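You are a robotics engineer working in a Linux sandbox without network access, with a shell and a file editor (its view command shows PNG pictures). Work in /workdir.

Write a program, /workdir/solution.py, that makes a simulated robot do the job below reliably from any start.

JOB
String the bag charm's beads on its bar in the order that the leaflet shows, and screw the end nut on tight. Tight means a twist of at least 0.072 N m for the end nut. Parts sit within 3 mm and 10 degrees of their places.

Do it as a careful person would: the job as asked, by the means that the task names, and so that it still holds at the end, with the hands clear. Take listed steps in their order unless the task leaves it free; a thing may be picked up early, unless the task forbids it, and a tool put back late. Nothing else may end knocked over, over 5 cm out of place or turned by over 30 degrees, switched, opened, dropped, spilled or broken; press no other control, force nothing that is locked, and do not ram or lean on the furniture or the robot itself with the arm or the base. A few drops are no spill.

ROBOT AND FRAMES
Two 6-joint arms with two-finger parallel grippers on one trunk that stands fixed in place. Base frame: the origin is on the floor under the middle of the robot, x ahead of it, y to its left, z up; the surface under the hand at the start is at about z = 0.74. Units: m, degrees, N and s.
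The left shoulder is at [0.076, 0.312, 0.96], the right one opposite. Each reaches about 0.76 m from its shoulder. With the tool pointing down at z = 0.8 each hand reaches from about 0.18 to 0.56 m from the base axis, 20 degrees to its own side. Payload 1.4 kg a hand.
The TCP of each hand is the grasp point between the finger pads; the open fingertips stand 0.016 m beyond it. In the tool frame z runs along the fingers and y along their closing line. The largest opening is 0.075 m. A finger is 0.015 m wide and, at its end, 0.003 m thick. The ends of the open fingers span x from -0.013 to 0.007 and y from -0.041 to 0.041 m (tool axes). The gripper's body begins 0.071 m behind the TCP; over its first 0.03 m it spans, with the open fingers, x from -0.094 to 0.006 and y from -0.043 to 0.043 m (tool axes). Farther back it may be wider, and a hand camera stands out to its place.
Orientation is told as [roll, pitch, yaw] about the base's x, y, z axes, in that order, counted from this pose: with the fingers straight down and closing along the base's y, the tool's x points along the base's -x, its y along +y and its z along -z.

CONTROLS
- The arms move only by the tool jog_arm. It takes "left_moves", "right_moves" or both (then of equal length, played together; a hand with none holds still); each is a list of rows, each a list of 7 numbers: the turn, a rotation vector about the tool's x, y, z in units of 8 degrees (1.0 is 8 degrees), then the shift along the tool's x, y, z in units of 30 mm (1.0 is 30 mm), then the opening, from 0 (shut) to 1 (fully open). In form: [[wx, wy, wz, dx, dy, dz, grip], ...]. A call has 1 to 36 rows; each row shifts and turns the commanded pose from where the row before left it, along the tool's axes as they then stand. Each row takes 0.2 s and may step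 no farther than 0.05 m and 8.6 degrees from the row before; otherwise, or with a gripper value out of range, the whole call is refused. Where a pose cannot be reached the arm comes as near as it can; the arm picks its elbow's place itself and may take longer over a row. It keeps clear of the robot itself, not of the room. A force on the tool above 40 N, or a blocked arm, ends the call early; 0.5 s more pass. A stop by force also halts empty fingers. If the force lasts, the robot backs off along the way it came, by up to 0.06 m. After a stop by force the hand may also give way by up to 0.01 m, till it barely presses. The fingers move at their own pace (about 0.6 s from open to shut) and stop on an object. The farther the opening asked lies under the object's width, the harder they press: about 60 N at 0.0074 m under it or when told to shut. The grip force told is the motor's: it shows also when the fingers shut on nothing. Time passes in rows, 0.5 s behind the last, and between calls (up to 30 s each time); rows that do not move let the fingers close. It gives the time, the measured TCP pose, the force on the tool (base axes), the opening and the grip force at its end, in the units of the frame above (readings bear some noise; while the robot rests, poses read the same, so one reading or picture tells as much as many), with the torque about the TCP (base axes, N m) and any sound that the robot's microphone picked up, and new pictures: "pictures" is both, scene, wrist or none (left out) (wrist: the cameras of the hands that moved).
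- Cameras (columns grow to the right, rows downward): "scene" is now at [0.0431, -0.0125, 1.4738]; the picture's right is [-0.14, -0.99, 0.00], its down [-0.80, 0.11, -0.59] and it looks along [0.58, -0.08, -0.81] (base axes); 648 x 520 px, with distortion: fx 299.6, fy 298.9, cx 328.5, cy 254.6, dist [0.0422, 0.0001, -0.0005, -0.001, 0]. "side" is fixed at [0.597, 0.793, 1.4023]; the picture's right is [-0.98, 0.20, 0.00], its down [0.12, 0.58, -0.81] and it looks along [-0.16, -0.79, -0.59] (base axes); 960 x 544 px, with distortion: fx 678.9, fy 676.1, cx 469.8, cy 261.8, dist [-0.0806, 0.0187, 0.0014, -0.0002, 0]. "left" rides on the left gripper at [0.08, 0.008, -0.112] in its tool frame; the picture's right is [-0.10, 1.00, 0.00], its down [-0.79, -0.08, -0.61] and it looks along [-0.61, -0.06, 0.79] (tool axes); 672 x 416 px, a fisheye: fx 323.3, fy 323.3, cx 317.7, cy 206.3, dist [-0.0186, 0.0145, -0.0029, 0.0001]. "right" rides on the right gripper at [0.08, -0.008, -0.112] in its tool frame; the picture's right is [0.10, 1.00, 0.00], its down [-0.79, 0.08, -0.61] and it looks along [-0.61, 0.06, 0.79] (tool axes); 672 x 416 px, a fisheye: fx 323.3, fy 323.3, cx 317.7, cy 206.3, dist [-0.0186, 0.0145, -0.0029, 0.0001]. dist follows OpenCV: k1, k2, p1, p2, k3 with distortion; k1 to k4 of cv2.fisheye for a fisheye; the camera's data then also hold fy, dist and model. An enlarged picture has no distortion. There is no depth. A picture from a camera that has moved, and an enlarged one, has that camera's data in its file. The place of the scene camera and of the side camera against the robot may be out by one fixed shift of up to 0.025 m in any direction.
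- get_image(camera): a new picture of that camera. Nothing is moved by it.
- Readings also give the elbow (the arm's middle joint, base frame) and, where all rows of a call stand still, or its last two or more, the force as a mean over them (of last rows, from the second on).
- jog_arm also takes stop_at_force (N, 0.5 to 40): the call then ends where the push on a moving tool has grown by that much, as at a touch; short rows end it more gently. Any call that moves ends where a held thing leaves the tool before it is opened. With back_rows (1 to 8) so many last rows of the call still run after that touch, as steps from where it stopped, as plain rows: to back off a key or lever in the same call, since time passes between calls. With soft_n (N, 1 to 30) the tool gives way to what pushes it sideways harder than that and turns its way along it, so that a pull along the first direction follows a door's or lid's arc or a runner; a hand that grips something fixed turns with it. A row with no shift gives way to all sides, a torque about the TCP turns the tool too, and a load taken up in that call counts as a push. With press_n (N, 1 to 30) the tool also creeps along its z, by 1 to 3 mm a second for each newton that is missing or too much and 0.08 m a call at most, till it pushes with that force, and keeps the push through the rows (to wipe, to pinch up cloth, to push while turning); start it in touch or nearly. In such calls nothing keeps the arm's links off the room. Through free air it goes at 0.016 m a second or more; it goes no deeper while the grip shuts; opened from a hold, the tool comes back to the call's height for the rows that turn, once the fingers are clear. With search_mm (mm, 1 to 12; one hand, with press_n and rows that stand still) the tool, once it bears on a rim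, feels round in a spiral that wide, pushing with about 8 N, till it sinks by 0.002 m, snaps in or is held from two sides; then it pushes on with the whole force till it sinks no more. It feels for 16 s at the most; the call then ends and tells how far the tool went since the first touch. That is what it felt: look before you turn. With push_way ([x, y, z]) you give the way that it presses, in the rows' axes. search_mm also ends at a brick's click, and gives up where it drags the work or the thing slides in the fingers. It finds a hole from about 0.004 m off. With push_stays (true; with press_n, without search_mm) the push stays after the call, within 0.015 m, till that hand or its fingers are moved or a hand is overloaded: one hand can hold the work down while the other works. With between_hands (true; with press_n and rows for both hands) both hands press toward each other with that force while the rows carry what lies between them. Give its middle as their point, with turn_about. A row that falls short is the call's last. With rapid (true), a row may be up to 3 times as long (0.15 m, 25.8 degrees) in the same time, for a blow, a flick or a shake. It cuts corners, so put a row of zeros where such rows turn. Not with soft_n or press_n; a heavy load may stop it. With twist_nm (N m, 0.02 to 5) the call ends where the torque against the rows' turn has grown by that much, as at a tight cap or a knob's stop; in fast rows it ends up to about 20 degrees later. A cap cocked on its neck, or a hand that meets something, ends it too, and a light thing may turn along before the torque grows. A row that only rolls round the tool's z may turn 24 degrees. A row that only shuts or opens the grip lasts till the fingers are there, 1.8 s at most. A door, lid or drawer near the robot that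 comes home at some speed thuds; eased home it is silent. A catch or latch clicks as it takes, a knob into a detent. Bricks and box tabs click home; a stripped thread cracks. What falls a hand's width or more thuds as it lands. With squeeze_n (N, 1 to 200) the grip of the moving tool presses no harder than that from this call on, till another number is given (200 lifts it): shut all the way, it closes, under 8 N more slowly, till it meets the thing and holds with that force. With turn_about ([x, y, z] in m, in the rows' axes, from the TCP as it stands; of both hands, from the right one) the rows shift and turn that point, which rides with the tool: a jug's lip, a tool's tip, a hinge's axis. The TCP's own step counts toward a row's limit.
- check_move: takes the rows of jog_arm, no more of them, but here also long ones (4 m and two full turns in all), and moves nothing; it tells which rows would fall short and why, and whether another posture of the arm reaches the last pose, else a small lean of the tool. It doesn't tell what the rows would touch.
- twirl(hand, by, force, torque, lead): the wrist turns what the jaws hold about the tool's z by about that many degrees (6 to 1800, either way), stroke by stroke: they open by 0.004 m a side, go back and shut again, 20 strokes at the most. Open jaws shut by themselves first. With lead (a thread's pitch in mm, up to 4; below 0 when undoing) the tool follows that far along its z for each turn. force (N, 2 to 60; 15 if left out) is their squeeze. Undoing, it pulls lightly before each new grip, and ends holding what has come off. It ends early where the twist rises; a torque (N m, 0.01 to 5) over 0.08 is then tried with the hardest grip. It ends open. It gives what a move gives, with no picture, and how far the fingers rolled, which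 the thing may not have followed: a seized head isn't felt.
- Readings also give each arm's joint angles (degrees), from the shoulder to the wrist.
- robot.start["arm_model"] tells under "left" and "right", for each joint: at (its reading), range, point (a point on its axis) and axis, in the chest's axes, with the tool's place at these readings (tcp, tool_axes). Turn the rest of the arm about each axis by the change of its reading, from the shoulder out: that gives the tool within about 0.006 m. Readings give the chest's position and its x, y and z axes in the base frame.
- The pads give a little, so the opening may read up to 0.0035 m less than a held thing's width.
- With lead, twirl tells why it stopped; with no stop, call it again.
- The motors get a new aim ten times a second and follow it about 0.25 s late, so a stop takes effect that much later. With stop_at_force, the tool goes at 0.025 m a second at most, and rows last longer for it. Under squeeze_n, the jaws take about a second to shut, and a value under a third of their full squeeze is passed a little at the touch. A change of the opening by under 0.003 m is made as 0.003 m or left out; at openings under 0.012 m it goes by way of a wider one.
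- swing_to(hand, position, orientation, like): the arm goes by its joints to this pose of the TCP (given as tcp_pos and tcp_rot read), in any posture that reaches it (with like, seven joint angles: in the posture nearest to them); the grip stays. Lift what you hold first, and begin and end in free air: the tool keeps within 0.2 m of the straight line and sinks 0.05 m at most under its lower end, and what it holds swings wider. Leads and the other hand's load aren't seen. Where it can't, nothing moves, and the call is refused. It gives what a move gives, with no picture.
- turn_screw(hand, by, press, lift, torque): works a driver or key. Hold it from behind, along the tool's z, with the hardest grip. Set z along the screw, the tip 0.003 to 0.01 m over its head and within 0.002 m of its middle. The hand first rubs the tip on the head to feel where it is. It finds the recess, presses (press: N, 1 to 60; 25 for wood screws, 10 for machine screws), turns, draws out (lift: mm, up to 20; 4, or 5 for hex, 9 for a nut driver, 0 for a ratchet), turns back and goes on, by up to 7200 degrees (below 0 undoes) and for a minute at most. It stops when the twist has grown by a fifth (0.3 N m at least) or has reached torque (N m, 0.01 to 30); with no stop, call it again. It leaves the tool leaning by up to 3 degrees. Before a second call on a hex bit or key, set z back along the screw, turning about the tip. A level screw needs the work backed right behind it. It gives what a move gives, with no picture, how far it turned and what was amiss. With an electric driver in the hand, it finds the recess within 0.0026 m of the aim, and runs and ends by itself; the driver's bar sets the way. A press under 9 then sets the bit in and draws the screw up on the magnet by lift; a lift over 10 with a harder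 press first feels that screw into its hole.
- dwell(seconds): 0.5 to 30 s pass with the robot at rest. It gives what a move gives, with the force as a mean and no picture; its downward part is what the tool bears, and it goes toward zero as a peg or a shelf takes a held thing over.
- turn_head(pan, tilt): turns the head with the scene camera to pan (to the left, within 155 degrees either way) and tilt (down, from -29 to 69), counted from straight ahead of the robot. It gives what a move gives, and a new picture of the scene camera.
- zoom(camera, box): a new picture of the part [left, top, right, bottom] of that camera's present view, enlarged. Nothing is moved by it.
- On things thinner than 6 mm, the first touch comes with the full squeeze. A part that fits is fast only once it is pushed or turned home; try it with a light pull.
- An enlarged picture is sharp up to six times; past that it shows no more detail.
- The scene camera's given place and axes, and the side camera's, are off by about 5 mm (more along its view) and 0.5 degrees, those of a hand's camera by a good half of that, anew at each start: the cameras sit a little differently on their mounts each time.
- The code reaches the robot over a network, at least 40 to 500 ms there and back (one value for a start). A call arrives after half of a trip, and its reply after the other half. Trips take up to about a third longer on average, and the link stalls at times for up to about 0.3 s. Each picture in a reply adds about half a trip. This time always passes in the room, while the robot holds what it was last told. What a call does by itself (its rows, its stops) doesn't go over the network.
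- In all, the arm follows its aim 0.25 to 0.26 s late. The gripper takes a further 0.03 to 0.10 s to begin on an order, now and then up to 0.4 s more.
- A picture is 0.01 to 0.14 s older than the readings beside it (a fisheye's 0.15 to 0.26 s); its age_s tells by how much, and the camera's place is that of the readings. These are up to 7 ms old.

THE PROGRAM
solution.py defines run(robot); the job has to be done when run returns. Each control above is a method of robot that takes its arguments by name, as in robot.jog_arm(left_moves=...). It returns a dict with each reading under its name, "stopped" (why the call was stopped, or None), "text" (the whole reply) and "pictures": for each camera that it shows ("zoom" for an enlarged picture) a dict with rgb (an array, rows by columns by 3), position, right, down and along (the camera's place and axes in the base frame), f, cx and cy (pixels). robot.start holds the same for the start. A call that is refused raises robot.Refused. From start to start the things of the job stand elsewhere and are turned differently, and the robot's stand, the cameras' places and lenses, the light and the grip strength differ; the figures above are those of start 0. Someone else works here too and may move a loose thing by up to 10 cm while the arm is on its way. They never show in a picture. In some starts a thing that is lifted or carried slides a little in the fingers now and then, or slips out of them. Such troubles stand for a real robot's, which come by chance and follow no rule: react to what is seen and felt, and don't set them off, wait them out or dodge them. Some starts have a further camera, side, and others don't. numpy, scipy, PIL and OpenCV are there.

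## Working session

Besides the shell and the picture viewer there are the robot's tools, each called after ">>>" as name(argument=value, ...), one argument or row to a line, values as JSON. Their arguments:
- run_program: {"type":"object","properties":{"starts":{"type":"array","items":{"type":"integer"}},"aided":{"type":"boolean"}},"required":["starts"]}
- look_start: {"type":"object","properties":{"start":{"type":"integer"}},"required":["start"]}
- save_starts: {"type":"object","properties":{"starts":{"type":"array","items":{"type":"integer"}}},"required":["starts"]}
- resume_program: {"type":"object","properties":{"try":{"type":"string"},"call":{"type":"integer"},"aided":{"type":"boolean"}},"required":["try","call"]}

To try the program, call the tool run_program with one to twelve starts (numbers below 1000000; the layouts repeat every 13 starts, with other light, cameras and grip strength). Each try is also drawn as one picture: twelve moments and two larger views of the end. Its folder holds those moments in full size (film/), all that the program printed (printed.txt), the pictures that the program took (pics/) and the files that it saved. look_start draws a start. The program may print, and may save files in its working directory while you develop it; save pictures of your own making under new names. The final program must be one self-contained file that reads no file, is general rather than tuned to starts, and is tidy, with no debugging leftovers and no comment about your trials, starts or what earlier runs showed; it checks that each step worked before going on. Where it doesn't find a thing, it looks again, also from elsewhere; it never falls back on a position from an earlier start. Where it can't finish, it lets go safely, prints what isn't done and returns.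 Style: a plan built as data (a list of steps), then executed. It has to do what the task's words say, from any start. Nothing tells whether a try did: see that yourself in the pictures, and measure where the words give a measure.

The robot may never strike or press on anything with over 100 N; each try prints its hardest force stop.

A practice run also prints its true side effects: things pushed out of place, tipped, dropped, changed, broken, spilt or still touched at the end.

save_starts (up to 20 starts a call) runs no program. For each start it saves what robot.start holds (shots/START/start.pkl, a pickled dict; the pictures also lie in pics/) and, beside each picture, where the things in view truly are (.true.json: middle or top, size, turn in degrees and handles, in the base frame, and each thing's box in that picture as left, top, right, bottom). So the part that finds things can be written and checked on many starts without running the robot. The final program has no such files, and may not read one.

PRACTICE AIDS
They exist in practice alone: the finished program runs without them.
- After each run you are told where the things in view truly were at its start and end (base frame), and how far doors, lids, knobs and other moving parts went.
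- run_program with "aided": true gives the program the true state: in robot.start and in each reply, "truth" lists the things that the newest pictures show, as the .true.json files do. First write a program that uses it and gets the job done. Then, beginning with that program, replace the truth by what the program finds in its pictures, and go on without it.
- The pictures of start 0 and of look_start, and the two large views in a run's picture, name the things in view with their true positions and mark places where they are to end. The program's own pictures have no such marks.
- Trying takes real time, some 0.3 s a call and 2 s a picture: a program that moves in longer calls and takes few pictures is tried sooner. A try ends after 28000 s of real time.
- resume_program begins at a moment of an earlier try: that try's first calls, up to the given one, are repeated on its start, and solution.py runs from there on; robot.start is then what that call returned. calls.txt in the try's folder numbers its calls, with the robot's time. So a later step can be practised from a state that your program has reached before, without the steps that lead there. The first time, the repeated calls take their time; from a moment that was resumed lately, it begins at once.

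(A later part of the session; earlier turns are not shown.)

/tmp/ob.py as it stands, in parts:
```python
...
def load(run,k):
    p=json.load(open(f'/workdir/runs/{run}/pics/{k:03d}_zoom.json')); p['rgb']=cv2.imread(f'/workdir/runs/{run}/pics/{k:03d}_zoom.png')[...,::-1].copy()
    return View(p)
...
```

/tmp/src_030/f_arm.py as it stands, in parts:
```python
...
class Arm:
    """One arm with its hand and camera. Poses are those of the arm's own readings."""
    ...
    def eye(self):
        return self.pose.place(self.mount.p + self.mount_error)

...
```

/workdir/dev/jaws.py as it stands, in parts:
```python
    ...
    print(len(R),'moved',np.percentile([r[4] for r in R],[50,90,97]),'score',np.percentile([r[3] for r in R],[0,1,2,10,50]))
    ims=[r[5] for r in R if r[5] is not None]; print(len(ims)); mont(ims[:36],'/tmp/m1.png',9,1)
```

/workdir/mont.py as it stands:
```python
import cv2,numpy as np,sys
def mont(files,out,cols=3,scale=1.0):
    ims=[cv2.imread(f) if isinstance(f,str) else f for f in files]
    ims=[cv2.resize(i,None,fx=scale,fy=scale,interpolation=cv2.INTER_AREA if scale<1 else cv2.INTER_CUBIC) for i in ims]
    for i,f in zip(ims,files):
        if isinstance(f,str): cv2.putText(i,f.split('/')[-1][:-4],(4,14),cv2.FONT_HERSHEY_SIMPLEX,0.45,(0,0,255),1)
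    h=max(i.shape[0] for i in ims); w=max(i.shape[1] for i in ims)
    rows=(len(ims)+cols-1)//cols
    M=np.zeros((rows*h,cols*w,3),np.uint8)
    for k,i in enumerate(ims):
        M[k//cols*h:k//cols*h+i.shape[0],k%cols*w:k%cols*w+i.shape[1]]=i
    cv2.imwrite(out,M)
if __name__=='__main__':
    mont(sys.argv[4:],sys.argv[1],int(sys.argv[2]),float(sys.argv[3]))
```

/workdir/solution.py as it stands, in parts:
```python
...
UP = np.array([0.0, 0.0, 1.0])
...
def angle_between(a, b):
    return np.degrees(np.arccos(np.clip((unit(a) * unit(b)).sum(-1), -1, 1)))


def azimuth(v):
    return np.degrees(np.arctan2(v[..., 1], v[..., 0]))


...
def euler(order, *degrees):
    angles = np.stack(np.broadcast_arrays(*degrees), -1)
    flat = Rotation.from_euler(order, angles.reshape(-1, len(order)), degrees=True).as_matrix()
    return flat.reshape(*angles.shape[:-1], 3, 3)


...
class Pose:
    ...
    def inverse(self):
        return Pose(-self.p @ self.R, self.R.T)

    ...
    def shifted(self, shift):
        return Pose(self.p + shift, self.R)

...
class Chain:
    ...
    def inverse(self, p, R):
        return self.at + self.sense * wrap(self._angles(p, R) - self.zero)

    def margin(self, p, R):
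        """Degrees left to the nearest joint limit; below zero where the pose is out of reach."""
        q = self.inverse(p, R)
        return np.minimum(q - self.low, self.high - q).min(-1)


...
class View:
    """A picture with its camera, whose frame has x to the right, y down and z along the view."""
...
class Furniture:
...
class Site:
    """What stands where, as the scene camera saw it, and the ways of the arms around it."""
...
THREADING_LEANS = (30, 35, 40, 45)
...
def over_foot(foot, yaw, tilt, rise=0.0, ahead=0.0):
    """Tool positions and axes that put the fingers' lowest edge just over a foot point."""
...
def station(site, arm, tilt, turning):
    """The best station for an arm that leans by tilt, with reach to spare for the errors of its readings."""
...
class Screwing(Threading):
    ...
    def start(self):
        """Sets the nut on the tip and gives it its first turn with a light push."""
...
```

>>> run_program(
  starts=[112,113,114,115,116,117,118,119,120,121,122,124],
  aided=false,
)

```text
start 112: the program ran to its end; ended at 1318 s after 790 calls; force stops 0; side effects: none; picture: runs/031_start112/film.png
truly, at the start (base frame, m): gold spacer bead middle [0.458, 0.173, 0.745], turned -71.0 degrees; teal round bead middle [0.492, -0.092, 0.76], turned -34.0 degrees; white hexagon bead middle [0.633, -0.19, 0.747], turned -59.0 degrees; pink melon bead middle [0.57, 0.182, 0.762], turned -90.0 degrees; yellow cube bead middle [0.458, 0.099, 0.748], turned 106.0 degrees; purple round bead middle [0.609, 0.263, 0.749], turned -77.0 degrees; black spacer bead middle [0.539, -0.255, 0.745], turned -58.0 degrees; end nut middle [0.531, -0.087, 0.76], turned -15.0 degrees; bead board middle [0.54, -0.165, 0.749],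 turned -90.0 degrees; charm bar middle [0.55, 0.005, 0.819], turned -90.0 degrees; red round bead middle [0.568, -0.14, 0.76], turned -90.0 degrees; beading block middle [0.55, 0.005, 0.756], turned -90.0 degrees; green hexagon bead middle [0.514, 0.107, 0.759], turned -90.0 degrees; bead board middle [0.542, 0.157, 0.749], turned -90.0 degrees
truly, at the end (base frame, m): gold spacer bead middle [0.55, 0.005, 0.781], turned -105.0 degrees; teal round bead middle [0.55, 0.006, 0.794], turned -54.0 degrees; white hexagon bead middle [0.55, 0.005, 0.81], turned -84.0 degrees; pink melon bead middle [0.55, 0.005, 0.828], turned -152.0 degrees; yellow cube bead middle [0.55, 0.005, 0.847], turned -45.0 degrees; purple round bead middle [0.55, 0.005, 0.863], turned 135.0 degrees; black spacer bead middle [0.55, 0.005, 0.877], turned 2.0 degrees; end nut middle [0.55, 0.005, 0.89], turned 80.0 degrees; bead board middle [0.54, -0.165, 0.749], turned -90.0 degrees
After 7.6 turns the end nut resists a twist of 0.11 N m.
The charm is finished.

start 113: the program ran to its end; ended at 1183 s after 546 calls; force stops 0; side effects: charm nut is still touched; picture: runs/031_start113/film.png
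truly, at the start (base frame, m): gold spacer bead middle [0.547, 0.186, 0.757], turned 6.0 degrees; teal round bead middle [0.556, -0.075, 0.748], turned 15.0 degrees; white hexagon bead middle [0.522, -0.242, 0.759], turned 18.0 degrees; pink melon bead middle [0.588, 0.113, 0.762], turned 179.0 degrees; yellow cube bead middle [0.578, 0.237, 0.76], turned 48.0 degrees; purple round bead middle [0.501, 0.246, 0.76], turned -15.0 degrees; black spacer bead middle [0.449, -0.16, 0.745], turned -90.0 degrees; end nut middle [0.571, -0.233, 0.76], turned 78.0 degrees; bead board middle [0.54, -0.165, 0.749], turned -90.0 degrees; red round bead middle [0.568, -0.14, 0.76], turned -90.0 degrees; charm bar middle [0.55, 0.005, 0.819], turned -90.0 degrees; beading block middle [0.55, 0.005, 0.756], turned -90.0 degrees; green hexagon bead middle [0.513, 0.117, 0.759], turned -95.0 degrees
truly, at the end (base frame, m): gold spacer bead middle [0.55, 0.005, 0.781], turned -11.0 degrees; teal round bead middle [0.551, 0.005, 0.794], turned -34.0 degrees; white hexagon bead middle [0.551, 0.005, 0.81], turned 38.0 degrees; pink melon bead middle [0.55, 0.004, 0.828], turned 158.0 degrees; yellow cube bead middle [0.55, 0.005, 0.847], turned 8.0 degrees; purple round bead middle [0.55, 0.004, 0.863], turned -153.0 degrees; black spacer bead middle [0.55, 0.005, 0.877], turned -87.0 degrees; end nut middle [0.533, -0.015, 0.996], turned 57.0 degrees; charm bar middle [0.55, 0.005, 0.819], turned -90.0 degrees; beading block middle [0.55, 0.005, 0.756], turned -90.0 degrees; green hexagon bead middle [0.513, 0.117, 0.759], turned -95.0 degrees; red round bead middle [0.568, -0.14, 0.76], turned -90.0 degrees; bag charm leaflet middle [0.762, -0.038, 0.873], turned -95.0 degrees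; bead board middle [0.54, -0.165, 0.749], turned -90.0 degrees; bead board middle [0.545, 0.164, 0.749], turned -95.0 degrees
Trying to string the teal round bead: the right arm cannot reach that far.
Trying to string the purple round bead: the purple round bead lies askew in the hand.
Trying to start the end nut: the right arm cannot reach that far.
Trying to start the end nut: the right arm cannot reach that far.
Trying to start the end nut: the right arm cannot reach that far.
Trying to start the end nut: the right arm cannot reach that far.
Trying to start the end nut: the right arm cannot reach that far.
Trying to start the end nut: the right arm cannot reach that far.
Trying to start the end nut: the right arm cannot reach that far.
Trying to start the end nut: the right arm cannot reach that far.
Trying to start the end nut: the right arm cannot reach that far.
Trying to start the end nut: the right arm cannot reach that far.
Trying to start the end nut: the right arm cannot reach that far.
Trying to start the end nut: the right arm cannot reach that far.
Trying to start the end nut: the right arm cannot reach that far.
Trying to start the end nut: the right arm cannot reach that far.
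Trying to take the hands clear: the right arm cannot reach that far.
Trying to take the hands clear: the right arm cannot reach that far.
Trying to take the hands clear: the right arm cannot reach that far.
Trying to take the hands clear: the right arm cannot reach that far.
Not done: start the end nut; screw the end nut tight; take the hands clear.

start 114: the program ran to its end; ended at 1419 s after 778 calls; force stops 0; side effects: none; picture: runs/031_start114/film.png
truly, at the start (base frame, m): gold spacer bead middle [0.568, 0.232, 0.757], turned 132.0 degrees; teal round bead middle [0.503, -0.102, 0.76], turned 98.0 degrees; white hexagon bead middle [0.486, -0.209, 0.747], turned -43.0 degrees; pink melon bead middle [0.569, 0.144, 0.762], turned -39.0 degrees; yellow cube bead middle [0.553, 0.195, 0.76], turned -90.0 degrees; purple round bead middle [0.635, 0.286, 0.749], turned -121.0 degrees; black spacer bead middle [0.502, -0.025, 0.745], turned -92.0 degrees; end nut middle [0.561, -0.243, 0.748], turned 175.0 degrees
truly, at the end (base frame, m): gold spacer bead middle [0.55, 0.056, 0.781], turned 75.0 degrees; teal round bead middle [0.55, 0.056, 0.794], turned 65.0 degrees; white hexagon bead middle [0.55, 0.055, 0.81], turned -66.0 degrees; pink melon bead middle [0.55, 0.055, 0.828], turned -103.0 degrees; yellow cube bead middle [0.549, 0.056, 0.847], turned -134.0 degrees; purple round bead middle [0.549, 0.056, 0.863], turned -3.0 degrees; black spacer bead middle [0.55, 0.056, 0.877], turned 179.0 degrees; end nut middle [0.55, 0.056, 0.89], turned -69.0 degrees; bead board middle [0.54, -0.115, 0.749], turned -90.0 degrees; bead board middle [0.524, 0.222, 0.749], turned -90.0 degrees; green hexagon bead middle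 [0.496, 0.172, 0.759], turned -90.0 degrees
After 8.0 turns the end nut resists a twist of 0.21 N m.
The charm is finished.

start 115: the program ran to its end; ended at 1160 s after 691 calls; force stops 0; side effects: none; picture: runs/031_start115/film.png
truly, at the start (base frame, m): gold spacer bead middle [0.469, 0.26, 0.747], turned -96.0 degrees; teal round bead middle [0.508, -0.137, 0.76], turned -87.0 degrees; white hexagon bead middle [0.59, 0.014, 0.759], turned -170.0 degrees; pink melon bead middle [0.563, 0.358, 0.762], turned 47.0 degrees; yellow cube bead middle [0.567, 0.295, 0.76], turned 17.0 degrees; purple round bead middle [0.571, 0.179, 0.749], turned -146.0 degrees; black spacer bead middle [0.514, -0.08, 0.757], turned -79.0 degrees; end nut middle [0.53, -0.025, 0.76], turned 39.0 degrees
truly, at the end (base frame, m): gold spacer bead middle [0.55, 0.105, 0.781], turned -143.0 degrees; teal round bead middle [0.55, 0.105, 0.794], turned -108.0 degrees; white hexagon bead middle [0.55, 0.105, 0.81], turned 128.0 degrees; pink melon bead middle [0.55, 0.105, 0.828], turned -22.0 degrees; yellow cube bead middle [0.55, 0.105, 0.847], turned -143.0 degrees; purple round bead middle [0.55, 0.104, 0.863], turned 120.0 degrees; black spacer bead middle [0.55, 0.106, 0.877], turned -98.0 degrees; end nut middle [0.55, 0.105, 0.89], turned 167.0 degrees; green hexagon bead middle [0.511, 0.243, 0.759], turned -94.0 degrees; bead board middle [0.543, 0.29, 0.749], turned -94.0 degrees; bead board middle [0.54, -0.065, 0.749], turned -90.0 degrees
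After 7.8 turns the end nut resists a twist of 0.23 N m.
The charm is finished.

start 116: the program ran to its end; ended at 1535 s after 907 calls; force stops 0; side effects: none; picture: runs/031_start116/film.png
truly, at the start (base frame, m): gold spacer bead middle [0.54, 0.121, 0.757], turned 176.0 degrees; teal round bead middle [0.419, -0.111, 0.749], turned -88.0 degrees; white hexagon bead middle [0.463, -0.315, 0.747], turned -118.0 degrees; pink melon bead middle [0.559, 0.169, 0.762], turned -157.0 degrees; yellow cube bead middle [0.614, 0.057, 0.748], turned 102.0 degrees; purple round bead middle [0.445, 0.187, 0.748], turned 138.0 degrees; black spacer bead middle [0.548, -0.135, 0.757], turned -52.0 degrees; end nut middle [0.536, -0.179, 0.76], turned 37.0 degrees; charm bar middle [0.55, -0.045, 0.819], turned -90.0 degrees; bead board middle [0.541, -0.207, 0.749], turned -94.0 degrees; red round bead middle [0.571, -0.184, 0.76], turned -94.0 degrees; beading block middle [0.55, -0.045, 0.756], turned -90.0 degrees; green hexagon bead middle [0.514, 0.076, 0.759], turned -92.0 degrees
truly, at the end (base frame, m): gold spacer bead middle [0.549, -0.045, 0.781], turned 139.0 degrees; teal round bead middle [0.55, -0.045, 0.794], turned 157.0 degrees; white hexagon bead middle [0.549, -0.045, 0.81], turned -80.0 degrees; pink melon bead middle [0.55, -0.045, 0.828], turned 166.0 degrees; yellow cube bead middle [0.55, -0.046, 0.847], turned -116.0 degrees; purple round bead middle [0.549, -0.046, 0.863], turned 62.0 degrees; black spacer bead middle [0.55, -0.046, 0.877], turned 18.0 degrees; end nut middle [0.549, -0.045, 0.89], turned 162.0 degrees; bead board middle [0.543, 0.125, 0.749], turned -92.0 degrees; green hexagon bead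 middle [0.513, 0.076, 0.759], turned -92.0 degrees; bead board middle [0.541, -0.208, 0.749], turned -94.0 degrees
Trying to screw the end nut tight: the right arm stopped in row 12 (right hand): the held thing left the tool.
Trying to screw the end nut tight: the right arm stopped in row 11 (right hand): the held thing left the tool.
Trying to screw the end nut tight: the right arm stopped in row 10 (right hand): the held thing left the tool.
After 10.3 turns the end nut resists a twist of 0.26 N m.
The charm is finished.

start 117: the program ran to its end; ended at 1255 s after 776 calls; force stops 0; side effects: none; picture: runs/031_start117/film.png
truly, at the start (base frame, m): gold spacer bead middle [0.56, 0.209, 0.757], turned -131.0 degrees; teal round bead middle [0.568, -0.19, 0.76], turned 21.0 degrees; white hexagon bead middle [0.528, -0.19, 0.759], turned -69.0 degrees; pink melon bead middle [0.551, 0.113, 0.762], turned 86.0 degrees; yellow cube bead middle [0.581, 0.294, 0.748], turned 105.0 degrees; purple round bead middle [0.484, 0.22, 0.76], turned 172.0 degrees; black spacer bead middle [0.471, -0.129, 0.745], turned -89.0 degrees; end nut middle [0.482, -0.178, 0.76], turned -144.0 degrees; green hexagon bead middle [0.512, 0.125, 0.759], turned -90.0 degrees; bead board middle [0.54, 0.175, 0.749], turned -90.0 degrees; charm bar middle [0.55, 0.005, 0.819], turned -90.0 degrees; beading block middle [0.55, 0.005, 0.756], turned -90.0 degrees
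truly, at the end (base frame, m): gold spacer bead middle [0.551, 0.005, 0.781], turned -143.0 degrees; teal round bead middle [0.55, 0.005, 0.794], turned 32.0 degrees; white hexagon bead middle [0.55, 0.005, 0.81], turned -73.0 degrees; pink melon bead middle [0.55, 0.005, 0.828], turned 54.0 degrees; yellow cube bead middle [0.549, 0.005, 0.847], turned 93.0 degrees; purple round bead middle [0.55, 0.006, 0.863], turned 130.0 degrees; black spacer bead middle [0.549, 0.005, 0.877], turned -85.0 degrees; end nut middle [0.55, 0.005, 0.89], turned -39.0 degrees; bead board middle [0.54, 0.175, 0.749], turned -90.0 degrees; green hexagon bead middle [0.512, 0.125, 0.759], turned -90.0 degrees; bead board middle [0.54, -0.166, 0.749], turned -91.0 degrees
Trying to string the gold spacer bead: the gold spacer bead is not where it was seen.
After 7.8 turns the end nut resists a twist of 0.17 N m.
The charm is finished.

start 118: the program ran to its end; ended at 1775 s after 874 calls; force stops 0; side effects: none; picture: runs/031_start118/film.png
truly, at the start (base frame, m): gold spacer bead middle [0.542, 0.15, 0.757], turned 75.0 degrees; teal round bead middle [0.624, -0.177, 0.749], turned -33.0 degrees; white hexagon bead middle [0.592, -0.086, 0.749], turned 101.0 degrees; pink melon bead middle [0.525, 0.25, 0.762], turned 155.0 degrees; yellow cube bead middle [0.474, 0.27, 0.76], turned 86.0 degrees; purple round bead middle [0.577, 0.137, 0.76], turned -70.0 degrees; black spacer bead middle [0.469, -0.185, 0.747], turned 91.0 degrees; end nut middle [0.487, -0.021, 0.748], turned -117.0 degrees
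truly, at the end (base frame, m): gold spacer bead middle [0.55, 0.055, 0.781], turned 25.0 degrees; teal round bead middle [0.55, 0.055, 0.794], turned 70.0 degrees; white hexagon bead middle [0.55, 0.056, 0.81], turned 17.0 degrees; pink melon bead middle [0.55, 0.056, 0.828], turned 92.0 degrees; yellow cube bead middle [0.55, 0.056, 0.847], turned 68.0 degrees; purple round bead middle [0.55, 0.055, 0.863], turned 164.0 degrees; black spacer bead middle [0.549, 0.055, 0.877], turned 117.0 degrees; end nut middle [0.55, 0.055, 0.89], turned -85.0 degrees; bead board middle [0.529, -0.143, 0.749], turned -80.0 degrees; bead board middle [0.525, 0.202, 0.749], turned -89.0 degrees; red round bead middle [0.552, -0.113, 0.76], turned -80.0 degrees; green hexagon bead middle [0.498, 0.152, 0.759], turned -90.0 degrees
After 7.6 turns the end nut resists a twist of 0.21 N m.
The charm is finished.

start 119: the program ran to its end; ended at 1378 s after 724 calls; force stops 0; side effects: none; picture: runs/031_start119/film.png
truly, at the start (base frame, m): gold spacer bead middle [0.553, 0.285, 0.757], turned 126.0 degrees; teal round bead middle [0.427, 0.01, 0.748], turned 35.0 degrees; white hexagon bead middle [0.555, -0.175, 0.747], turned -42.0 degrees; pink melon bead middle [0.583, 0.327, 0.762], turned 2.0 degrees; yellow cube bead middle [0.555, 0.222, 0.76], turned 40.0 degrees; purple round bead middle [0.468, 0.225, 0.748], turned -147.0 degrees; black spacer bead middle [0.511, 0.042, 0.745], turned 87.0 degrees; end nut middle [0.643, -0.067, 0.748], turned -97.0 degrees; bead board middle [0.54, -0.065, 0.749], turned -90.0 degrees; red round bead middle [0.568, -0.04, 0.76], turned -90.0 degrees; charm bar middle [0.55, 0.105, 0.819], turned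 -90.0 degrees; beading block middle [0.55, 0.105, 0.756], turned -90.0 degrees
truly, at the end (base frame, m): gold spacer bead middle [0.55, 0.105, 0.781], turned 32.0 degrees; teal round bead middle [0.549, 0.105, 0.794], turned -7.0 degrees; white hexagon bead middle [0.55, 0.105, 0.81], turned -48.0 degrees; pink melon bead middle [0.55, 0.105, 0.828], turned -93.0 degrees; yellow cube bead middle [0.55, 0.105, 0.847], turned -37.0 degrees; purple round bead middle [0.549, 0.105, 0.863], turned 87.0 degrees; black spacer bead middle [0.55, 0.105, 0.877], turned 34.0 degrees; end nut middle [0.55, 0.105, 0.89], turned 117.0 degrees; bead board middle [0.54, -0.065, 0.749], turned -90.0 degrees; bead board middle [0.542, 0.275, 0.749], turned -93.0 degrees; green hexagon bead middle [0.512, 0.227, 0.759], turned -93.0 degrees
Trying to string the gold spacer bead: the gold spacer bead is not where it was seen.
After 8.0 turns the end nut resists a twist of 0.24 N m.
The charm is finished.

start 120: the program ran to its end; ended at 1324 s after 700 calls; force stops 0; side effects: none; picture: runs/031_start120/film.png
truly, at the start (base frame, m): gold spacer bead middle [0.524, 0.202, 0.757], turned 150.0 degrees; teal round bead middle [0.526, -0.25, 0.76], turned -66.0 degrees; white hexagon bead middle [0.49, -0.125, 0.747], turned -81.0 degrees; pink melon bead middle [0.544, 0.153, 0.762], turned -90.0 degrees; yellow cube bead middle [0.485, 0.2, 0.76], turned 99.0 degrees; purple round bead middle [0.643, 0.211, 0.748], turned -105.0 degrees; black spacer bead middle [0.589, -0.234, 0.757], turned -15.0 degrees; end nut middle [0.52, -0.29, 0.76], turned 160.0 degrees; bead board middle [0.54, -0.215, 0.749], turned -90.0 degrees
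truly, at the end (base frame, m): gold spacer bead middle [0.55, -0.045, 0.781], turned 108.0 degrees; teal round bead middle [0.55, -0.045, 0.794], turned -55.0 degrees; white hexagon bead middle [0.55, -0.045, 0.81], turned -168.0 degrees; pink melon bead middle [0.55, -0.045, 0.828], turned -147.0 degrees; yellow cube bead middle [0.549, -0.045, 0.847], turned 74.0 degrees; purple round bead middle [0.549, -0.045, 0.863], turned 166.0 degrees; black spacer bead middle [0.55, -0.045, 0.877], turned 111.0 degrees; end nut middle [0.55, -0.045, 0.89], turned -100.0 degrees; bead board middle [0.516, 0.128, 0.749], turned -89.0 degrees; bead board middle [0.543, -0.215, 0.749], turned -92.0 degrees; green hexagon bead middle [0.489, 0.078, 0.759], turned -89.0 degrees
After 8.2 turns the end nut resists a twist of 0.19 N m.
The charm is finished.

start 121: the program ran to its end; ended at 1503 s after 807 calls; force stops 0; side effects: none; picture: runs/031_start121/film.png
truly, at the start (base frame, m): gold spacer bead middle [0.597, 0.26, 0.747], turned -171.0 degrees; teal round bead middle [0.626, -0.115, 0.749], turned 118.0 degrees; white hexagon bead middle [0.503, 0.051, 0.759], turned 29.0 degrees; pink melon bead middle [0.525, 0.341, 0.762], turned -32.0 degrees; yellow cube bead middle [0.59, 0.327, 0.76], turned -180.0 degrees; purple round bead middle [0.584, 0.414, 0.76], turned -174.0 degrees; black spacer bead middle [0.471, -0.031, 0.745], turned 2.0 degrees; end nut middle [0.468, -0.097, 0.748], turned 150.0 degrees; green hexagon bead middle [0.514, 0.285, 0.759], turned -82.0 degrees; charm bar middle [0.55, 0.155, 0.819], turned -90.0 degrees; bead board middle [0.535, 0.338, 0.749], turned -82.0 degrees; beading block middle [0.55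, 0.155, 0.756], turned -90.0 degrees
truly, at the end (base frame, m): gold spacer bead middle [0.55, 0.155, 0.781], turned 133.0 degrees; teal round bead middle [0.55, 0.155, 0.794], turned 132.0 degrees; white hexagon bead middle [0.55, 0.155, 0.81], turned -2.0 degrees; pink melon bead middle [0.55, 0.155, 0.828], turned -127.0 degrees; yellow cube bead middle [0.551, 0.155, 0.847], turned 52.0 degrees; purple round bead middle [0.551, 0.155, 0.863], turned 7.0 degrees; black spacer bead middle [0.55, 0.155, 0.877], turned 43.0 degrees; end nut middle [0.55, 0.155, 0.89], turned -98.0 degrees; bead board middle [0.533, 0.339, 0.749], turned -83.0 degrees; green hexagon bead middle [0.512, 0.286, 0.759], turned -82.0 degrees; bead board middle [0.54, -0.015, 0.749], turned -90.0 degrees
Trying to string the white hexagon bead: the white hexagon bead is not where it was seen.
After 8.0 turns the end nut resists a twist of 0.29 N m.
The charm is finished.

start 122: the program ran to its end; ended at 1350 s after 775 calls; force stops 0; side effects: none; picture: runs/031_start122/film.png
truly, at the start (base frame, m): gold spacer bead middle [0.485, 0.196, 0.757], turned 14.0 degrees; teal round bead middle [0.49, -0.222, 0.76], turned -9.0 degrees; white hexagon bead middle [0.505, -0.076, 0.759], turned 61.0 degrees; pink melon bead middle [0.592, 0.187, 0.762], turned -70.0 degrees; yellow cube bead middle [0.567, 0.28, 0.748], turned -1.0 degrees; purple round bead middle [0.415, 0.145, 0.749], turned 25.0 degrees; black spacer bead middle [0.482, -0.171, 0.757], turned -174.0 degrees; end nut middle [0.597, -0.247, 0.749], turned -107.0 degrees; green hexagon bead middle [0.512, 0.125, 0.759], turned -90.0 degrees; bead board middle [0.54, 0.175, 0.749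], turned -90.0 degrees; charm bar middle [0.55, 0.005, 0.819], turned -90.0 degrees; beading block middle [0.55, 0.005, 0.756], turned -90.0 degrees
truly, at the end (base frame, m): gold spacer bead middle [0.55, 0.005, 0.781], turned -18.0 degrees; teal round bead middle [0.55, 0.005, 0.794], turned -28.0 degrees; white hexagon bead middle [0.55, 0.005, 0.81], turned 45.0 degrees; pink melon bead middle [0.55, 0.005, 0.828], turned -100.0 degrees; yellow cube bead middle [0.551, 0.005, 0.847], turned 74.0 degrees; purple round bead middle [0.55, 0.005, 0.863], turned -12.0 degrees; black spacer bead middle [0.55, 0.005, 0.877], turned 12.0 degrees; end nut middle [0.55, 0.005, 0.89], turned 72.0 degrees; bead board middle [0.541, 0.175, 0.749], turned -90.0 degrees; green hexagon bead middle [0.512, 0.125, 0.759], turned -90.0 degrees; bead board middle [0.545, -0.152, 0.749], turned -101.0 degrees
After 7.4 turns the end nut resists a twist of 0.18 N m.
The charm is finished.

start 124: the program ran to its end; ended at 1670 s after 799 calls; force stops 0; side effects: none; picture: runs/031_start124/film.png
truly, at the start (base frame, m): gold spacer bead middle [0.609, 0.068, 0.747], turned -166.0 degrees; teal round bead middle [0.495, -0.255, 0.76], turned 89.0 degrees; white hexagon bead middle [0.443, -0.156, 0.75], turned -117.0 degrees; pink melon bead middle [0.514, 0.199, 0.762], turned 20.0 degrees; yellow cube bead middle [0.548, 0.128, 0.76], turned -67.0 degrees; purple round bead middle [0.422, 0.184, 0.749], turned 68.0 degrees; black spacer bead middle [0.526, -0.174, 0.757], turned 176.0 degrees; end nut middle [0.495, -0.216, 0.76], turned -7.0 degrees
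truly, at the end (base frame, m): gold spacer bead middle [0.55, -0.044, 0.781], turned 128.0 degrees; teal round bead middle [0.55, -0.045, 0.794], turned 97.0 degrees; white hexagon bead middle [0.55, -0.045, 0.81], turned -161.0 degrees; pink melon bead middle [0.55, -0.045, 0.828], turned -17.0 degrees; yellow cube bead middle [0.55, -0.045, 0.847], turned -113.0 degrees; purple round bead middle [0.55, -0.045, 0.863], turned -23.0 degrees; black spacer bead middle [0.549, -0.045, 0.877], turned 158.0 degrees; end nut middle [0.55, -0.045, 0.89], turned 164.0 degrees; bead board middle [0.531, -0.239, 0.749], turned -95.0 degrees; bead board middle [0.538, 0.125, 0.749], turned -91.0 degrees; red round bead middle [0.561, -0.217, 0.76], turned -95.0 degrees; green hexagon bead middle [0.51, 0.076, 0.759], turned -91.0 degrees
Trying to start the end nut: the end nut is not where it was seen.
After 7.8 turns the end nut resists a twist of 0.20 N m.
The charm is finished.
```

```bash
cd /workdir && cmp solution.py /tmp/final_031.py; tail -75 runs/031_start113/calls.txt | awk '{printf "%s:%s:%s ", $1,$2,substr($4,1,4)}'; echo; ls runs/031_start113/pics | grep png | tail -32 | tr '\n' ' '; echo; sed -n '/^class Arm/,/def eye/p' src/f_arm.py
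```

```text
472:1042.9:jog_ 473:1043.3:zoom 474:1044.0:zoom 475:1048.1:jog_ 476:1048.5:zoom 477:1049.2:zoom 478:1053.2:jog_ 479:1053.7:zoom 480:1054.4:zoom 481:1058.6:jog_ 482:1059.0:zoom 483:1059.6:zoom 484:1063.9:jog_ 485:1064.3:zoom 486:1065.0:zoom 487:1069.3:jog_ 488:1069.7:zoom 489:1070.3:zoom 490:1074.4:jog_ 491:1074.8:zoom 492:1075.5:zoom 493:1079.4:jog_ 494:1079.9:zoom 495:1080.6:zoom 496:1083.3:jog_ 497:1083.8:zoom 498:1084.4:zoom 499:1086.8:jog_ 500:1089.2:jog_ 501:1094.1:jog_ 502:1099.1:jog_ 503:1099.5:zoom 504:1104.7:jog_ 505:1105.2:zoom 506:1108.7:jog_ 507:1109.2:zoom 508:1112.0:jog_ 509:1112.5:zoom 510:1114.9:jog_ 511:1115.3:zoom 512:1117.0:jog_ 513:1119.2:jog_ 514:1121.9:jog_ 515:1122.4:zoom 516:1128.0:jog_ 517:1128.4:zoom 518:1129.5:zoom 519:1133.3:jog_ 520:1138.9:jog_ 521:1139.3:zoom 522:1140.2:zoom 523:1141.4:zoom 524:1142.1:zoom 525:1148.1:jog_ 526:1151.3:jog_ 527:1151.7:zoom 528:1152.8:zoom 529:1157.6:jog_ 530:1159.2:jog_ 531:1160.8:jog_ 532:1162.4:jog_ 533:1163.9:jog_ 534:1165.5:jog_ 535:1167.1:jog_ 536:1168.4:jog_ 537:1170.2:jog_ 538:1171.5:jog_ 539:1173.1:jog_ 540:1174.4:jog_ 541:1175.8:jog_ 542:1177.2:jog_ 543:1178.8:jog_ 544:1180.1:jog_ 545:1181.5:jog_ 546:1182.8:jog_ 
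522_zoom.png 523_zoom.png 525_zoom.png 526_zoom.png 528_zoom.png 529_zoom.png 531_zoom.png 532_zoom.png 534_zoom.png 535_zoom.png 537_zoom.png 538_zoom.png 540_zoom.png 541_zoom.png 543_zoom.png 544_zoom.png 547_zoom.png 548_zoom.png 553_zoom.png 555_zoom.png 557_zoom.png 559_zoom.png 561_zoom.png 565_zoom.png 567_zoom.png 568_zoom.png 571_zoom.png 572_zoom.png 573_zoom.png 575_zoom.png 578_zoom.png 579_zoom.png 
class Arm:
    """One arm with its hand and camera. Poses are those of the arm's own readings."""
    ROW_SHIFT, ROW_TURN, ROWS = 0.03, 8.0, 36

    def __init__(self, robot, side):
        self.robot, self.side, self.sign = robot, side, 1 if side == 'left' else -1
        self.chain = Chain(robot.start, side)
        self._read(robot.start)
        self.aim, self.opening = self.pose, WIDEST
        self.lag = Pose(np.zeros(3), np.eye(3))
        self.lens = robot.start['pictures'].get(side) or robot.get_image(camera=side)['pictures'][side]
        self.mount = self.pose.inverse() @ View(self.lens).camera
        self.mount_error, self.grey = np.zeros(3), np.full(3, 128.0)
        self.kind = self.hold = None

    def _read(self, reply):
        self.pose = Pose(np.array(reply[self.side + '_tcp_pos']), euler('xyz', *reply[self.side + '_tcp_rot']) @ DOWN)
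        self.width, self.torque = reply[self.side + '_width'], np.array(reply[self.side + '_ft_torque'])

    def _rows(self, goal):
        """Rows from the present aim to a goal, rounded as the controller rounds them."""
        turn = np.degrees(norm(turn_of(self.aim.R.T @ goal.R)))
        for left in range(int(max(norm(goal.p - self.aim.p) / 0.045, turn / 8.3)) + 1, 0, -1):
            shift = np.round(self.aim.local(goal.p) / left, 4)
            turn = np.round(np.degrees(turn_of(self.aim.R.T @ goal.R)) / left, 1)
            self.aim = self.aim @ Pose(shift, turned(np.radians(turn)))
            yield [float(v) for v in (*turn / self.ROW_TURN, *shift / self.ROW_SHIFT, self.opening / WIDEST)]

    def _play(self, rows, **options):
        """Plays rows. Where the controller stops or cuts them short, the aim starts anew from the hand's pose."""
        for first in range(0, len(rows), self.ROWS):
            try:
                reply = self.robot.jog_arm(**{self.side + '_moves': rows[first:first + self.ROWS]}, **options)
            except self.robot.Refused as refusal:
                self.aim = self.pose
                raise Trouble(f'the {self.side} arm refused a move: {refusal}')
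            self._read(reply)
            heard(reply)  #DEV
            if reply['stopped']:
                log('  stop:', reply['stopped'])  #DEV
                self.aim = self.pose
                raise Trouble(f'the {self.side} arm {reply["stopped"].split(";")[0]}')
            if 'out of reach' in reply['text']:
                log('  REACH', [l[:200] for l in reply['text'].split('\n') if 'out of reach' in l], (self.pose.p - self.aim.p - self.lag.p) / MM)  #DEV
                self.aim = self.lagging(self.pose)
                raise Trouble(f'the {self.side} arm cannot reach that far')

    def move(self, *goals):
        self._play([row for goal in goals for row in self._rows(goal)])

    def shift(self, way, step=4 * MM):
        """Moves the aim in a straight line, by about step a row."""
        count, begin = int(norm(way) / step) + 1, self.aim
        self.move(*[begin.shifted(way * min(k / count, 1)) for k in range(1, count + 2)])

    def grip(self, opening, **options):
        self.opening = min(opening, WIDEST)
        self._play([[0.0] * 6 + [self.opening / WIDEST]] * 2, **options)

    def lagging(self, pose):
        """The aim that brings the hand to a pose if it lags as it last did."""
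        return Pose(pose.p - self.lag.p, self.lag.R.T @ pose.R)

    def ease(self, goal, by_way_of=()):
        """Comes down to a pose with each joint turning the same way every time."""
        aim = self.lagging(goal)
        if self.chain.margin(aim.p, aim.R) < -8:
            raise Trouble(f'the {self.side} arm cannot reach that far')
        q = self.chain.inverse(aim.p, aim.R)
        rise = self.chain.inverse(aim.p + 15 * MM * UP, aim.R) - q
        rise = np.where(rise < -0.1, -1, 1) * np.clip(np.abs(rise), 1.3, 8.0)
        exact = self.chain.forward(q).inverse() @ aim
        self.move(*by_way_of, *[self.chain.forward(q + part * rise) @ exact for part in (1, 1, 0.6, 0.3, 0.1, 0, 0, 0)])
        lag = self.pose.p - aim.p
        if norm(lag) > 0.035:
            self.aim = self.aim.shifted(lag / 2)
            raise Trouble(f'the {self.side} arm fell short by {norm(lag) / MM:.0f} mm')
        self.lag = Pose(lag, self.pose.R @ aim.R.T)

    @property
    def eye(self):
```

View /workdir/runs/031_start113/film.png

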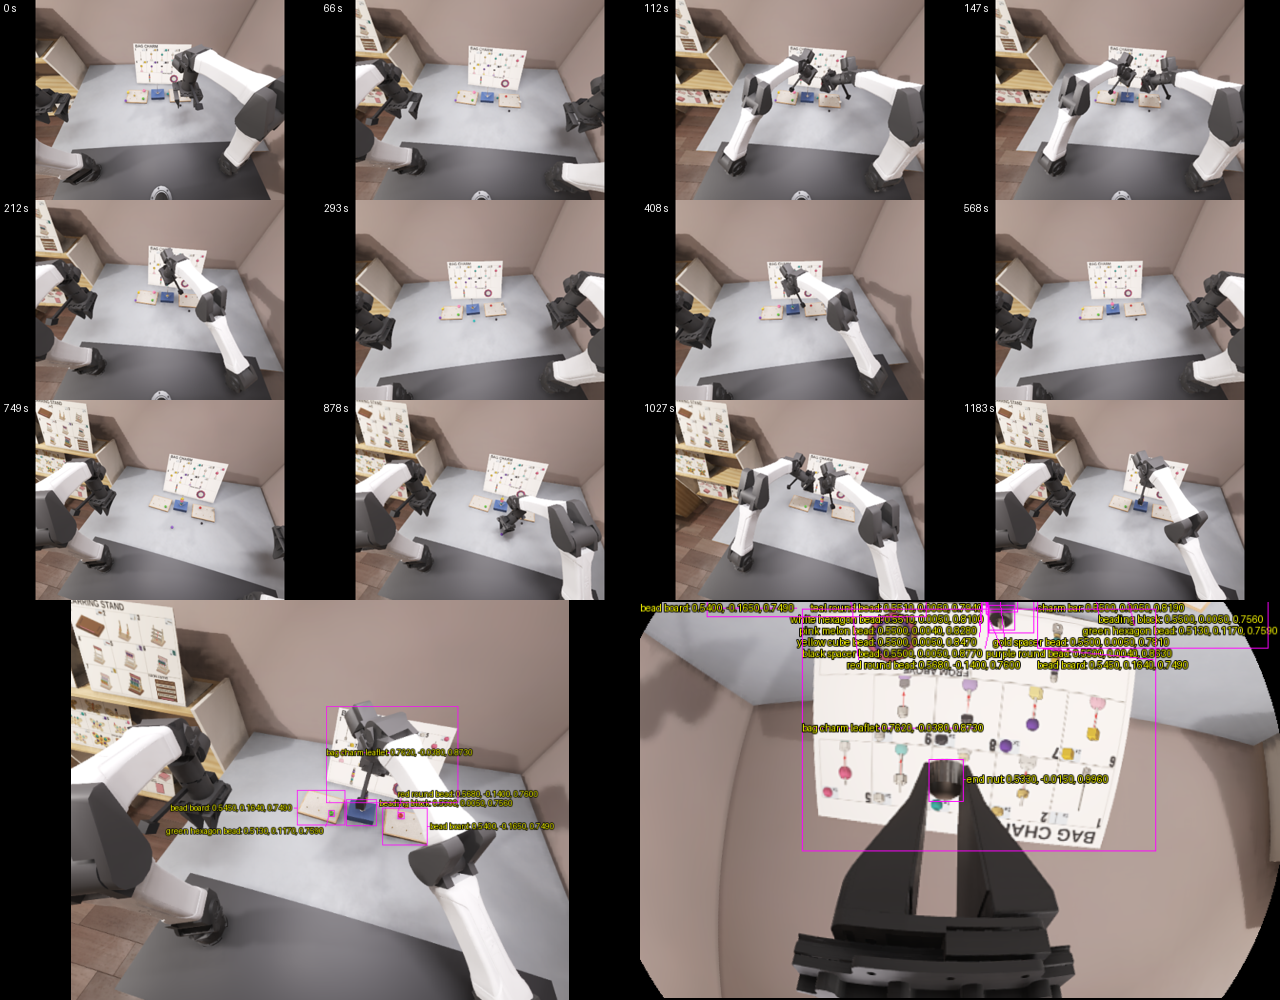

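>>> save_starts(
  starts=[113,116],
)

```text
shots/113: start.pkl, pics/000_scene.true.json, pics/000_right.true.json, pics/000_left.true.json, pics/000_side.true.json
shots/116: start.pkl, pics/000_scene.true.json, pics/000_right.true.json, pics/000_left.true.json, pics/000_side.true.json
```

```bash
cd /workdir && grep -h -A3 "REACH" runs/0*/log.txt | cut -c1-330 | head -40; grep -n turn_head runs/031_start116/calls.txt runs/031_start113/calls.txt; ls runs/031_start116/pics | grep scene.png
```

```text
runs/031_start116/calls.txt:3:3 4.4 s turn_head
runs/031_start116/calls.txt:757:757 1235.0 s turn_head
runs/031_start116/calls.txt:816:816 1347.9 s turn_head
runs/031_start116/calls.txt:848:848 1422.9 s turn_head
runs/031_start113/calls.txt:3:3 5.7 s turn_head
runs/031_start113/calls.txt:123:123 270.1 s turn_head
runs/031_start113/calls.txt:346:346 748.9 s turn_head
000_scene.png
003_scene.png
809_scene.png
869_scene.png
902_scene.png
```

```bash
cd /workdir && cat > /tmp/reach113.py <<'E'
import sys,json,pickle,glob,numpy as np
sys.path.insert(0,'/workdir')
from solution import *
np.set_printoptions(precision=3,suppress=True,linewidth=200)
st=pickle.load(open('/workdir/shots/113/start.pkl','rb'))
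class R: start=st
arms=[Arm(R,'left'),Arm(R,'right')]
for a in arms: print(a.side,a.chain.base,a.chain.links,a.chain.low,a.chain.high, a.chain.at, a.chain.zero)
arm=arms[1]
for k in 567,568,571,572,573,575,578,579:
    p=json.load(open(f'/workdir/runs/031_start113/pics/{k}_zoom.json')); cam=View(p).camera
    print(k,cam.p,cam.axis, p['f'],p['cx'],p['cy'])
    tool=cam@arm.mount.inverse()
    print('    tool',tool.p,'yaw',azimuth(tool.axis),'tilt',angle_between(tool.axis,-UP),'q',arm.chain.inverse(tool.p,tool.R).round(1),'margin',arm.chain.margin(tool.p,tool.R).round(1))
site=Site(arms)
block=Pose(np.array([.55,.005,.772]),np.eye(3))
site.furniture=Furniture(Pose(np.array([.762,-.038,.871]),euler('ZY',-5,-60)),[Pose(np.array([.54,-.165,.752]),np.eye(3)),Pose(np.array([.545,.164,.752]),np.eye(3))],block)
for dx,dy in (0,0),(-.01,0),(.01,0):
  site.furniture.block=block.shifted([dx,dy,0])
  for turning in False,True:
    print(dx,turning,[(a.side[0],t,round(s.cost,1),int(s.yaw),int(s.sweep)) for a in arms for t in THREADING_LEANS for s in [station(site,a,t,turning)]])
site.furniture.block=block
yaws=np.arange(-110,111,10)
for t in THREADING_LEANS:
    p,Rr=over_foot(site.furniture.tip,yaws,t+0*yaws)
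    print(t,[(int(y),int(m)) for y,m in zip(yaws,arm.chain.margin(p+.045*UP,Rr)) if m>-10])
E
python /tmp/reach113.py; cat /tmp/src_029/f_arm.py >/dev/null; grep -h "out of reach" -r runs/*/printed.txt | head -5 | cut -c1-400
```

```text
left [0.06  0.3   0.919] [0.264 0.252 0.074] [-148.     -88.      27.755  -88.       2.    -118.   ] [173. 118. 175.  88. 178. 118.] [-33.42   3.85  96.89  78.71  90.59 -33.53] [ 33.444  86.156  83.135 -92.472   0.592 -33.53 ]
right [ 0.06  -0.3    0.919] [0.264 0.252 0.074] [-148.     -88.      27.776  -88.       2.    -118.   ] [173. 118. 175.  88. 178. 118.] [30.03 13.99 85.06 80.44 89.69 30.  ] [ 30.048  75.993  71.284 -94.197   0.313 -29.992]
567 [ 0.511 -0.151  0.967] [ 0.28   0.95  -0.137] 1691.9 328.6 436.8
    tool [ 0.55  -0.022  0.943] yaw 70.49995192437775 tilt 44.407866402177916 q [ 23.1  45.8  55.7  45.   59.  -37.1] margin 27.9
568 [ 0.511 -0.151  0.967] [ 0.28   0.95  -0.137] 895.3 309.2 700.3
    tool [ 0.55  -0.022  0.943] yaw 70.49995192437775 tilt 44.407866402177916 q [ 23.1  45.8  55.7  45.   59.  -37.1] margin 27.9
571 [0.351 0.107 0.95 ] [ 0.832 -0.552  0.049] 902.9 348.7 526.5
    tool [0.465 0.031 0.952] yaw -30.344474131931637 tilt 55.116253815323056 q [ 51.3  49.5  48.9  69.8 144.3  86.5] margin 18.2
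572 [0.351 0.107 0.95 ] [ 0.832 -0.552  0.049] 1765.4 261.7 794.1
    tool [0.465 0.031 0.952] yaw -30.342959647384976 tilt 55.11100513195966 q [ 51.3  49.6  48.8  69.9 144.3  86.6] margin 18.1
573 [ 0.511 -0.119  0.951] [ 0.281  0.95  -0.138] 1176.0 342.9 511.6
    tool [0.549 0.01  0.928] yaw 70.4284858665132 tilt 44.35862911823576 q [ 26.4  49.5  52.8  42.5  61.  -33.9] margin 25.0
575 [0.351 0.107 0.95 ] [ 0.832 -0.552  0.048] 1720.9 247.0 668.0
    tool [0.465 0.031 0.952] yaw -30.338709200956192 tilt 55.10137908061423 q [ 51.3  49.6  48.8  69.9 144.2  86.5] margin 18.1
578 [ 0.513 -0.122  0.971] [ 0.281  0.951 -0.126] 1662.0 334.0 440.6
    tool [0.552 0.008 0.949] yaw 69.84188186358016 tilt 45.10547935379277 q [ 26.1  49.3  48.7  46.1  60.7 -34.4] margin 20.9
579 [ 0.513 -0.121  0.971] [ 0.281  0.951 -0.126] 867.9 295.5 683.5
    tool [0.552 0.008 0.949] yaw 69.8538837283083 tilt 45.10033556068279 q [ 26.1  49.3  48.8  46.   60.7 -34.4] margin 21.0
0 False [('l', 30, inf, 0, 0), ('l', 35, np.float64(2.3), -30, 30), ('l', 40, np.float64(1.3), -50, 20), ('l', 45, np.float64(1.3), -70, 10), ('r', 30, inf, 0, 0), ('r', 35, np.float64(2.8), 30, 20), ('r', 40, np.float64(1.3), 20, 20), ('r', 45, np.float64(1.3), 20, 30)]
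0 True [('l', 30, inf, 0, 0), ('l', 35, np.float64(5.8), -20, 40), ('l', 40, np.float64(3.6), -10, 60), ('l', 45, np.float64(2.5), 0, 80), ('r', 30, inf, 0, 0), ('r', 35, inf, 0, 0), ('r', 40, np.float64(4.0), 60, 60), ('r', 45, np.float64(2.2), 70, 80)]
-0.01 False [('l', 30, inf, 0, 0), ('l', 35, np.float64(1.5), -30, 30), ('l', 40, np.float64(1.3), -60, 10), ('l', 45, np.float64(1.3), -70, 10), ('r', 30, inf, 0, 0), ('r', 35, np.float64(2.0), 30, 30), ('r', 40, np.float64(1.3), 20, 30), ('r', 45, np.float64(1.3), 20, 40)]
-0.01 True [('l', 30, inf, 0, 0), ('l', 35, np.float64(5.1), -20, 40), ('l', 40, np.float64(3.4), 0, 70), ('l', 45, np.float64(2.5), 10, 90), ('r', 30, inf, 0, 0), ('r', 35, np.float64(5.1), 50, 50), ('r', 40, np.float64(2.7), 60, 70), ('r', 45, np.float64(1.3), 70, 90)]
0.01 False [('l', 30, inf, 0, 0), ('l', 35, np.float64(3.2), -30, 20), ('l', 40, np.float64(1.3), -40, 20), ('l', 45, np.float64(1.3), -60, 10), ('r', 30, inf, 0, 0), ('r', 35, inf, 0, 0), ('r', 40, np.float64(1.3), 30, 30), ('r', 45, np.float64(1.3), 20, 30)]
0.01 True [('l', 30, inf, 0, 0), ('l', 35, inf, 0, 0), ('l', 40, np.float64(4.6), -10, 50), ('l', 45, np.float64(3.2), 0, 70), ('r', 30, inf, 0, 0), ('r', 35, inf, 0, 0), ('r', 40, np.float64(4.6), 50, 50), ('r', 45, np.float64(2.7), 60, 70)]
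30 []
35 [(0, -6), (10, 8), (20, 14), (30, 16), (40, 15), (50, 11), (60, 1)]
40 [(-10, 3), (0, 18), (10, 25), (20, 30), (30, 31), (40, 30), (50, 27), (60, 21), (70, 10)]
45 [(-20, -3), (-10, 20), (0, 31), (10, 37), (20, 41), (30, 43), (40, 42), (50, 39), (60, 34), (70, 25), (80, 9)]
right hand out of reach, approached as far as the arm can: row 2 (row 2: the arm can't take that pose from this posture; short by 0.03 m and 1.0 degrees)
```

```bash
cd /workdir && python - <<'E'
import cv2,glob
from mont import mont
d='runs/031_start116/pics/'
n=sorted(int(f.split('/')[-1][:3]) for f in glob.glob(d+'*_zoom.png'))
sel=[k for k in n if k<809][-12:]+[k for k in n if 825<k<869][-6:]+[k for k in n if k<902][-3:]+n[-3:]
ims=[]
for k in sel:
    im=cv2.imread(f'{d}{k:03d}_zoom.png'); s=240/max(im.shape[:2]); im=cv2.resize(im,None,fx=s,fy=s,interpolation=cv2.INTER_AREA)
    cv2.putText(im,str(k),(4,16),cv2.FONT_HERSHEY_SIMPLEX,0.55,(0,0,255),2); ims.append(im)
mont(ims,'/tmp/m1.png',6)
E
```

```text
(no output)
```

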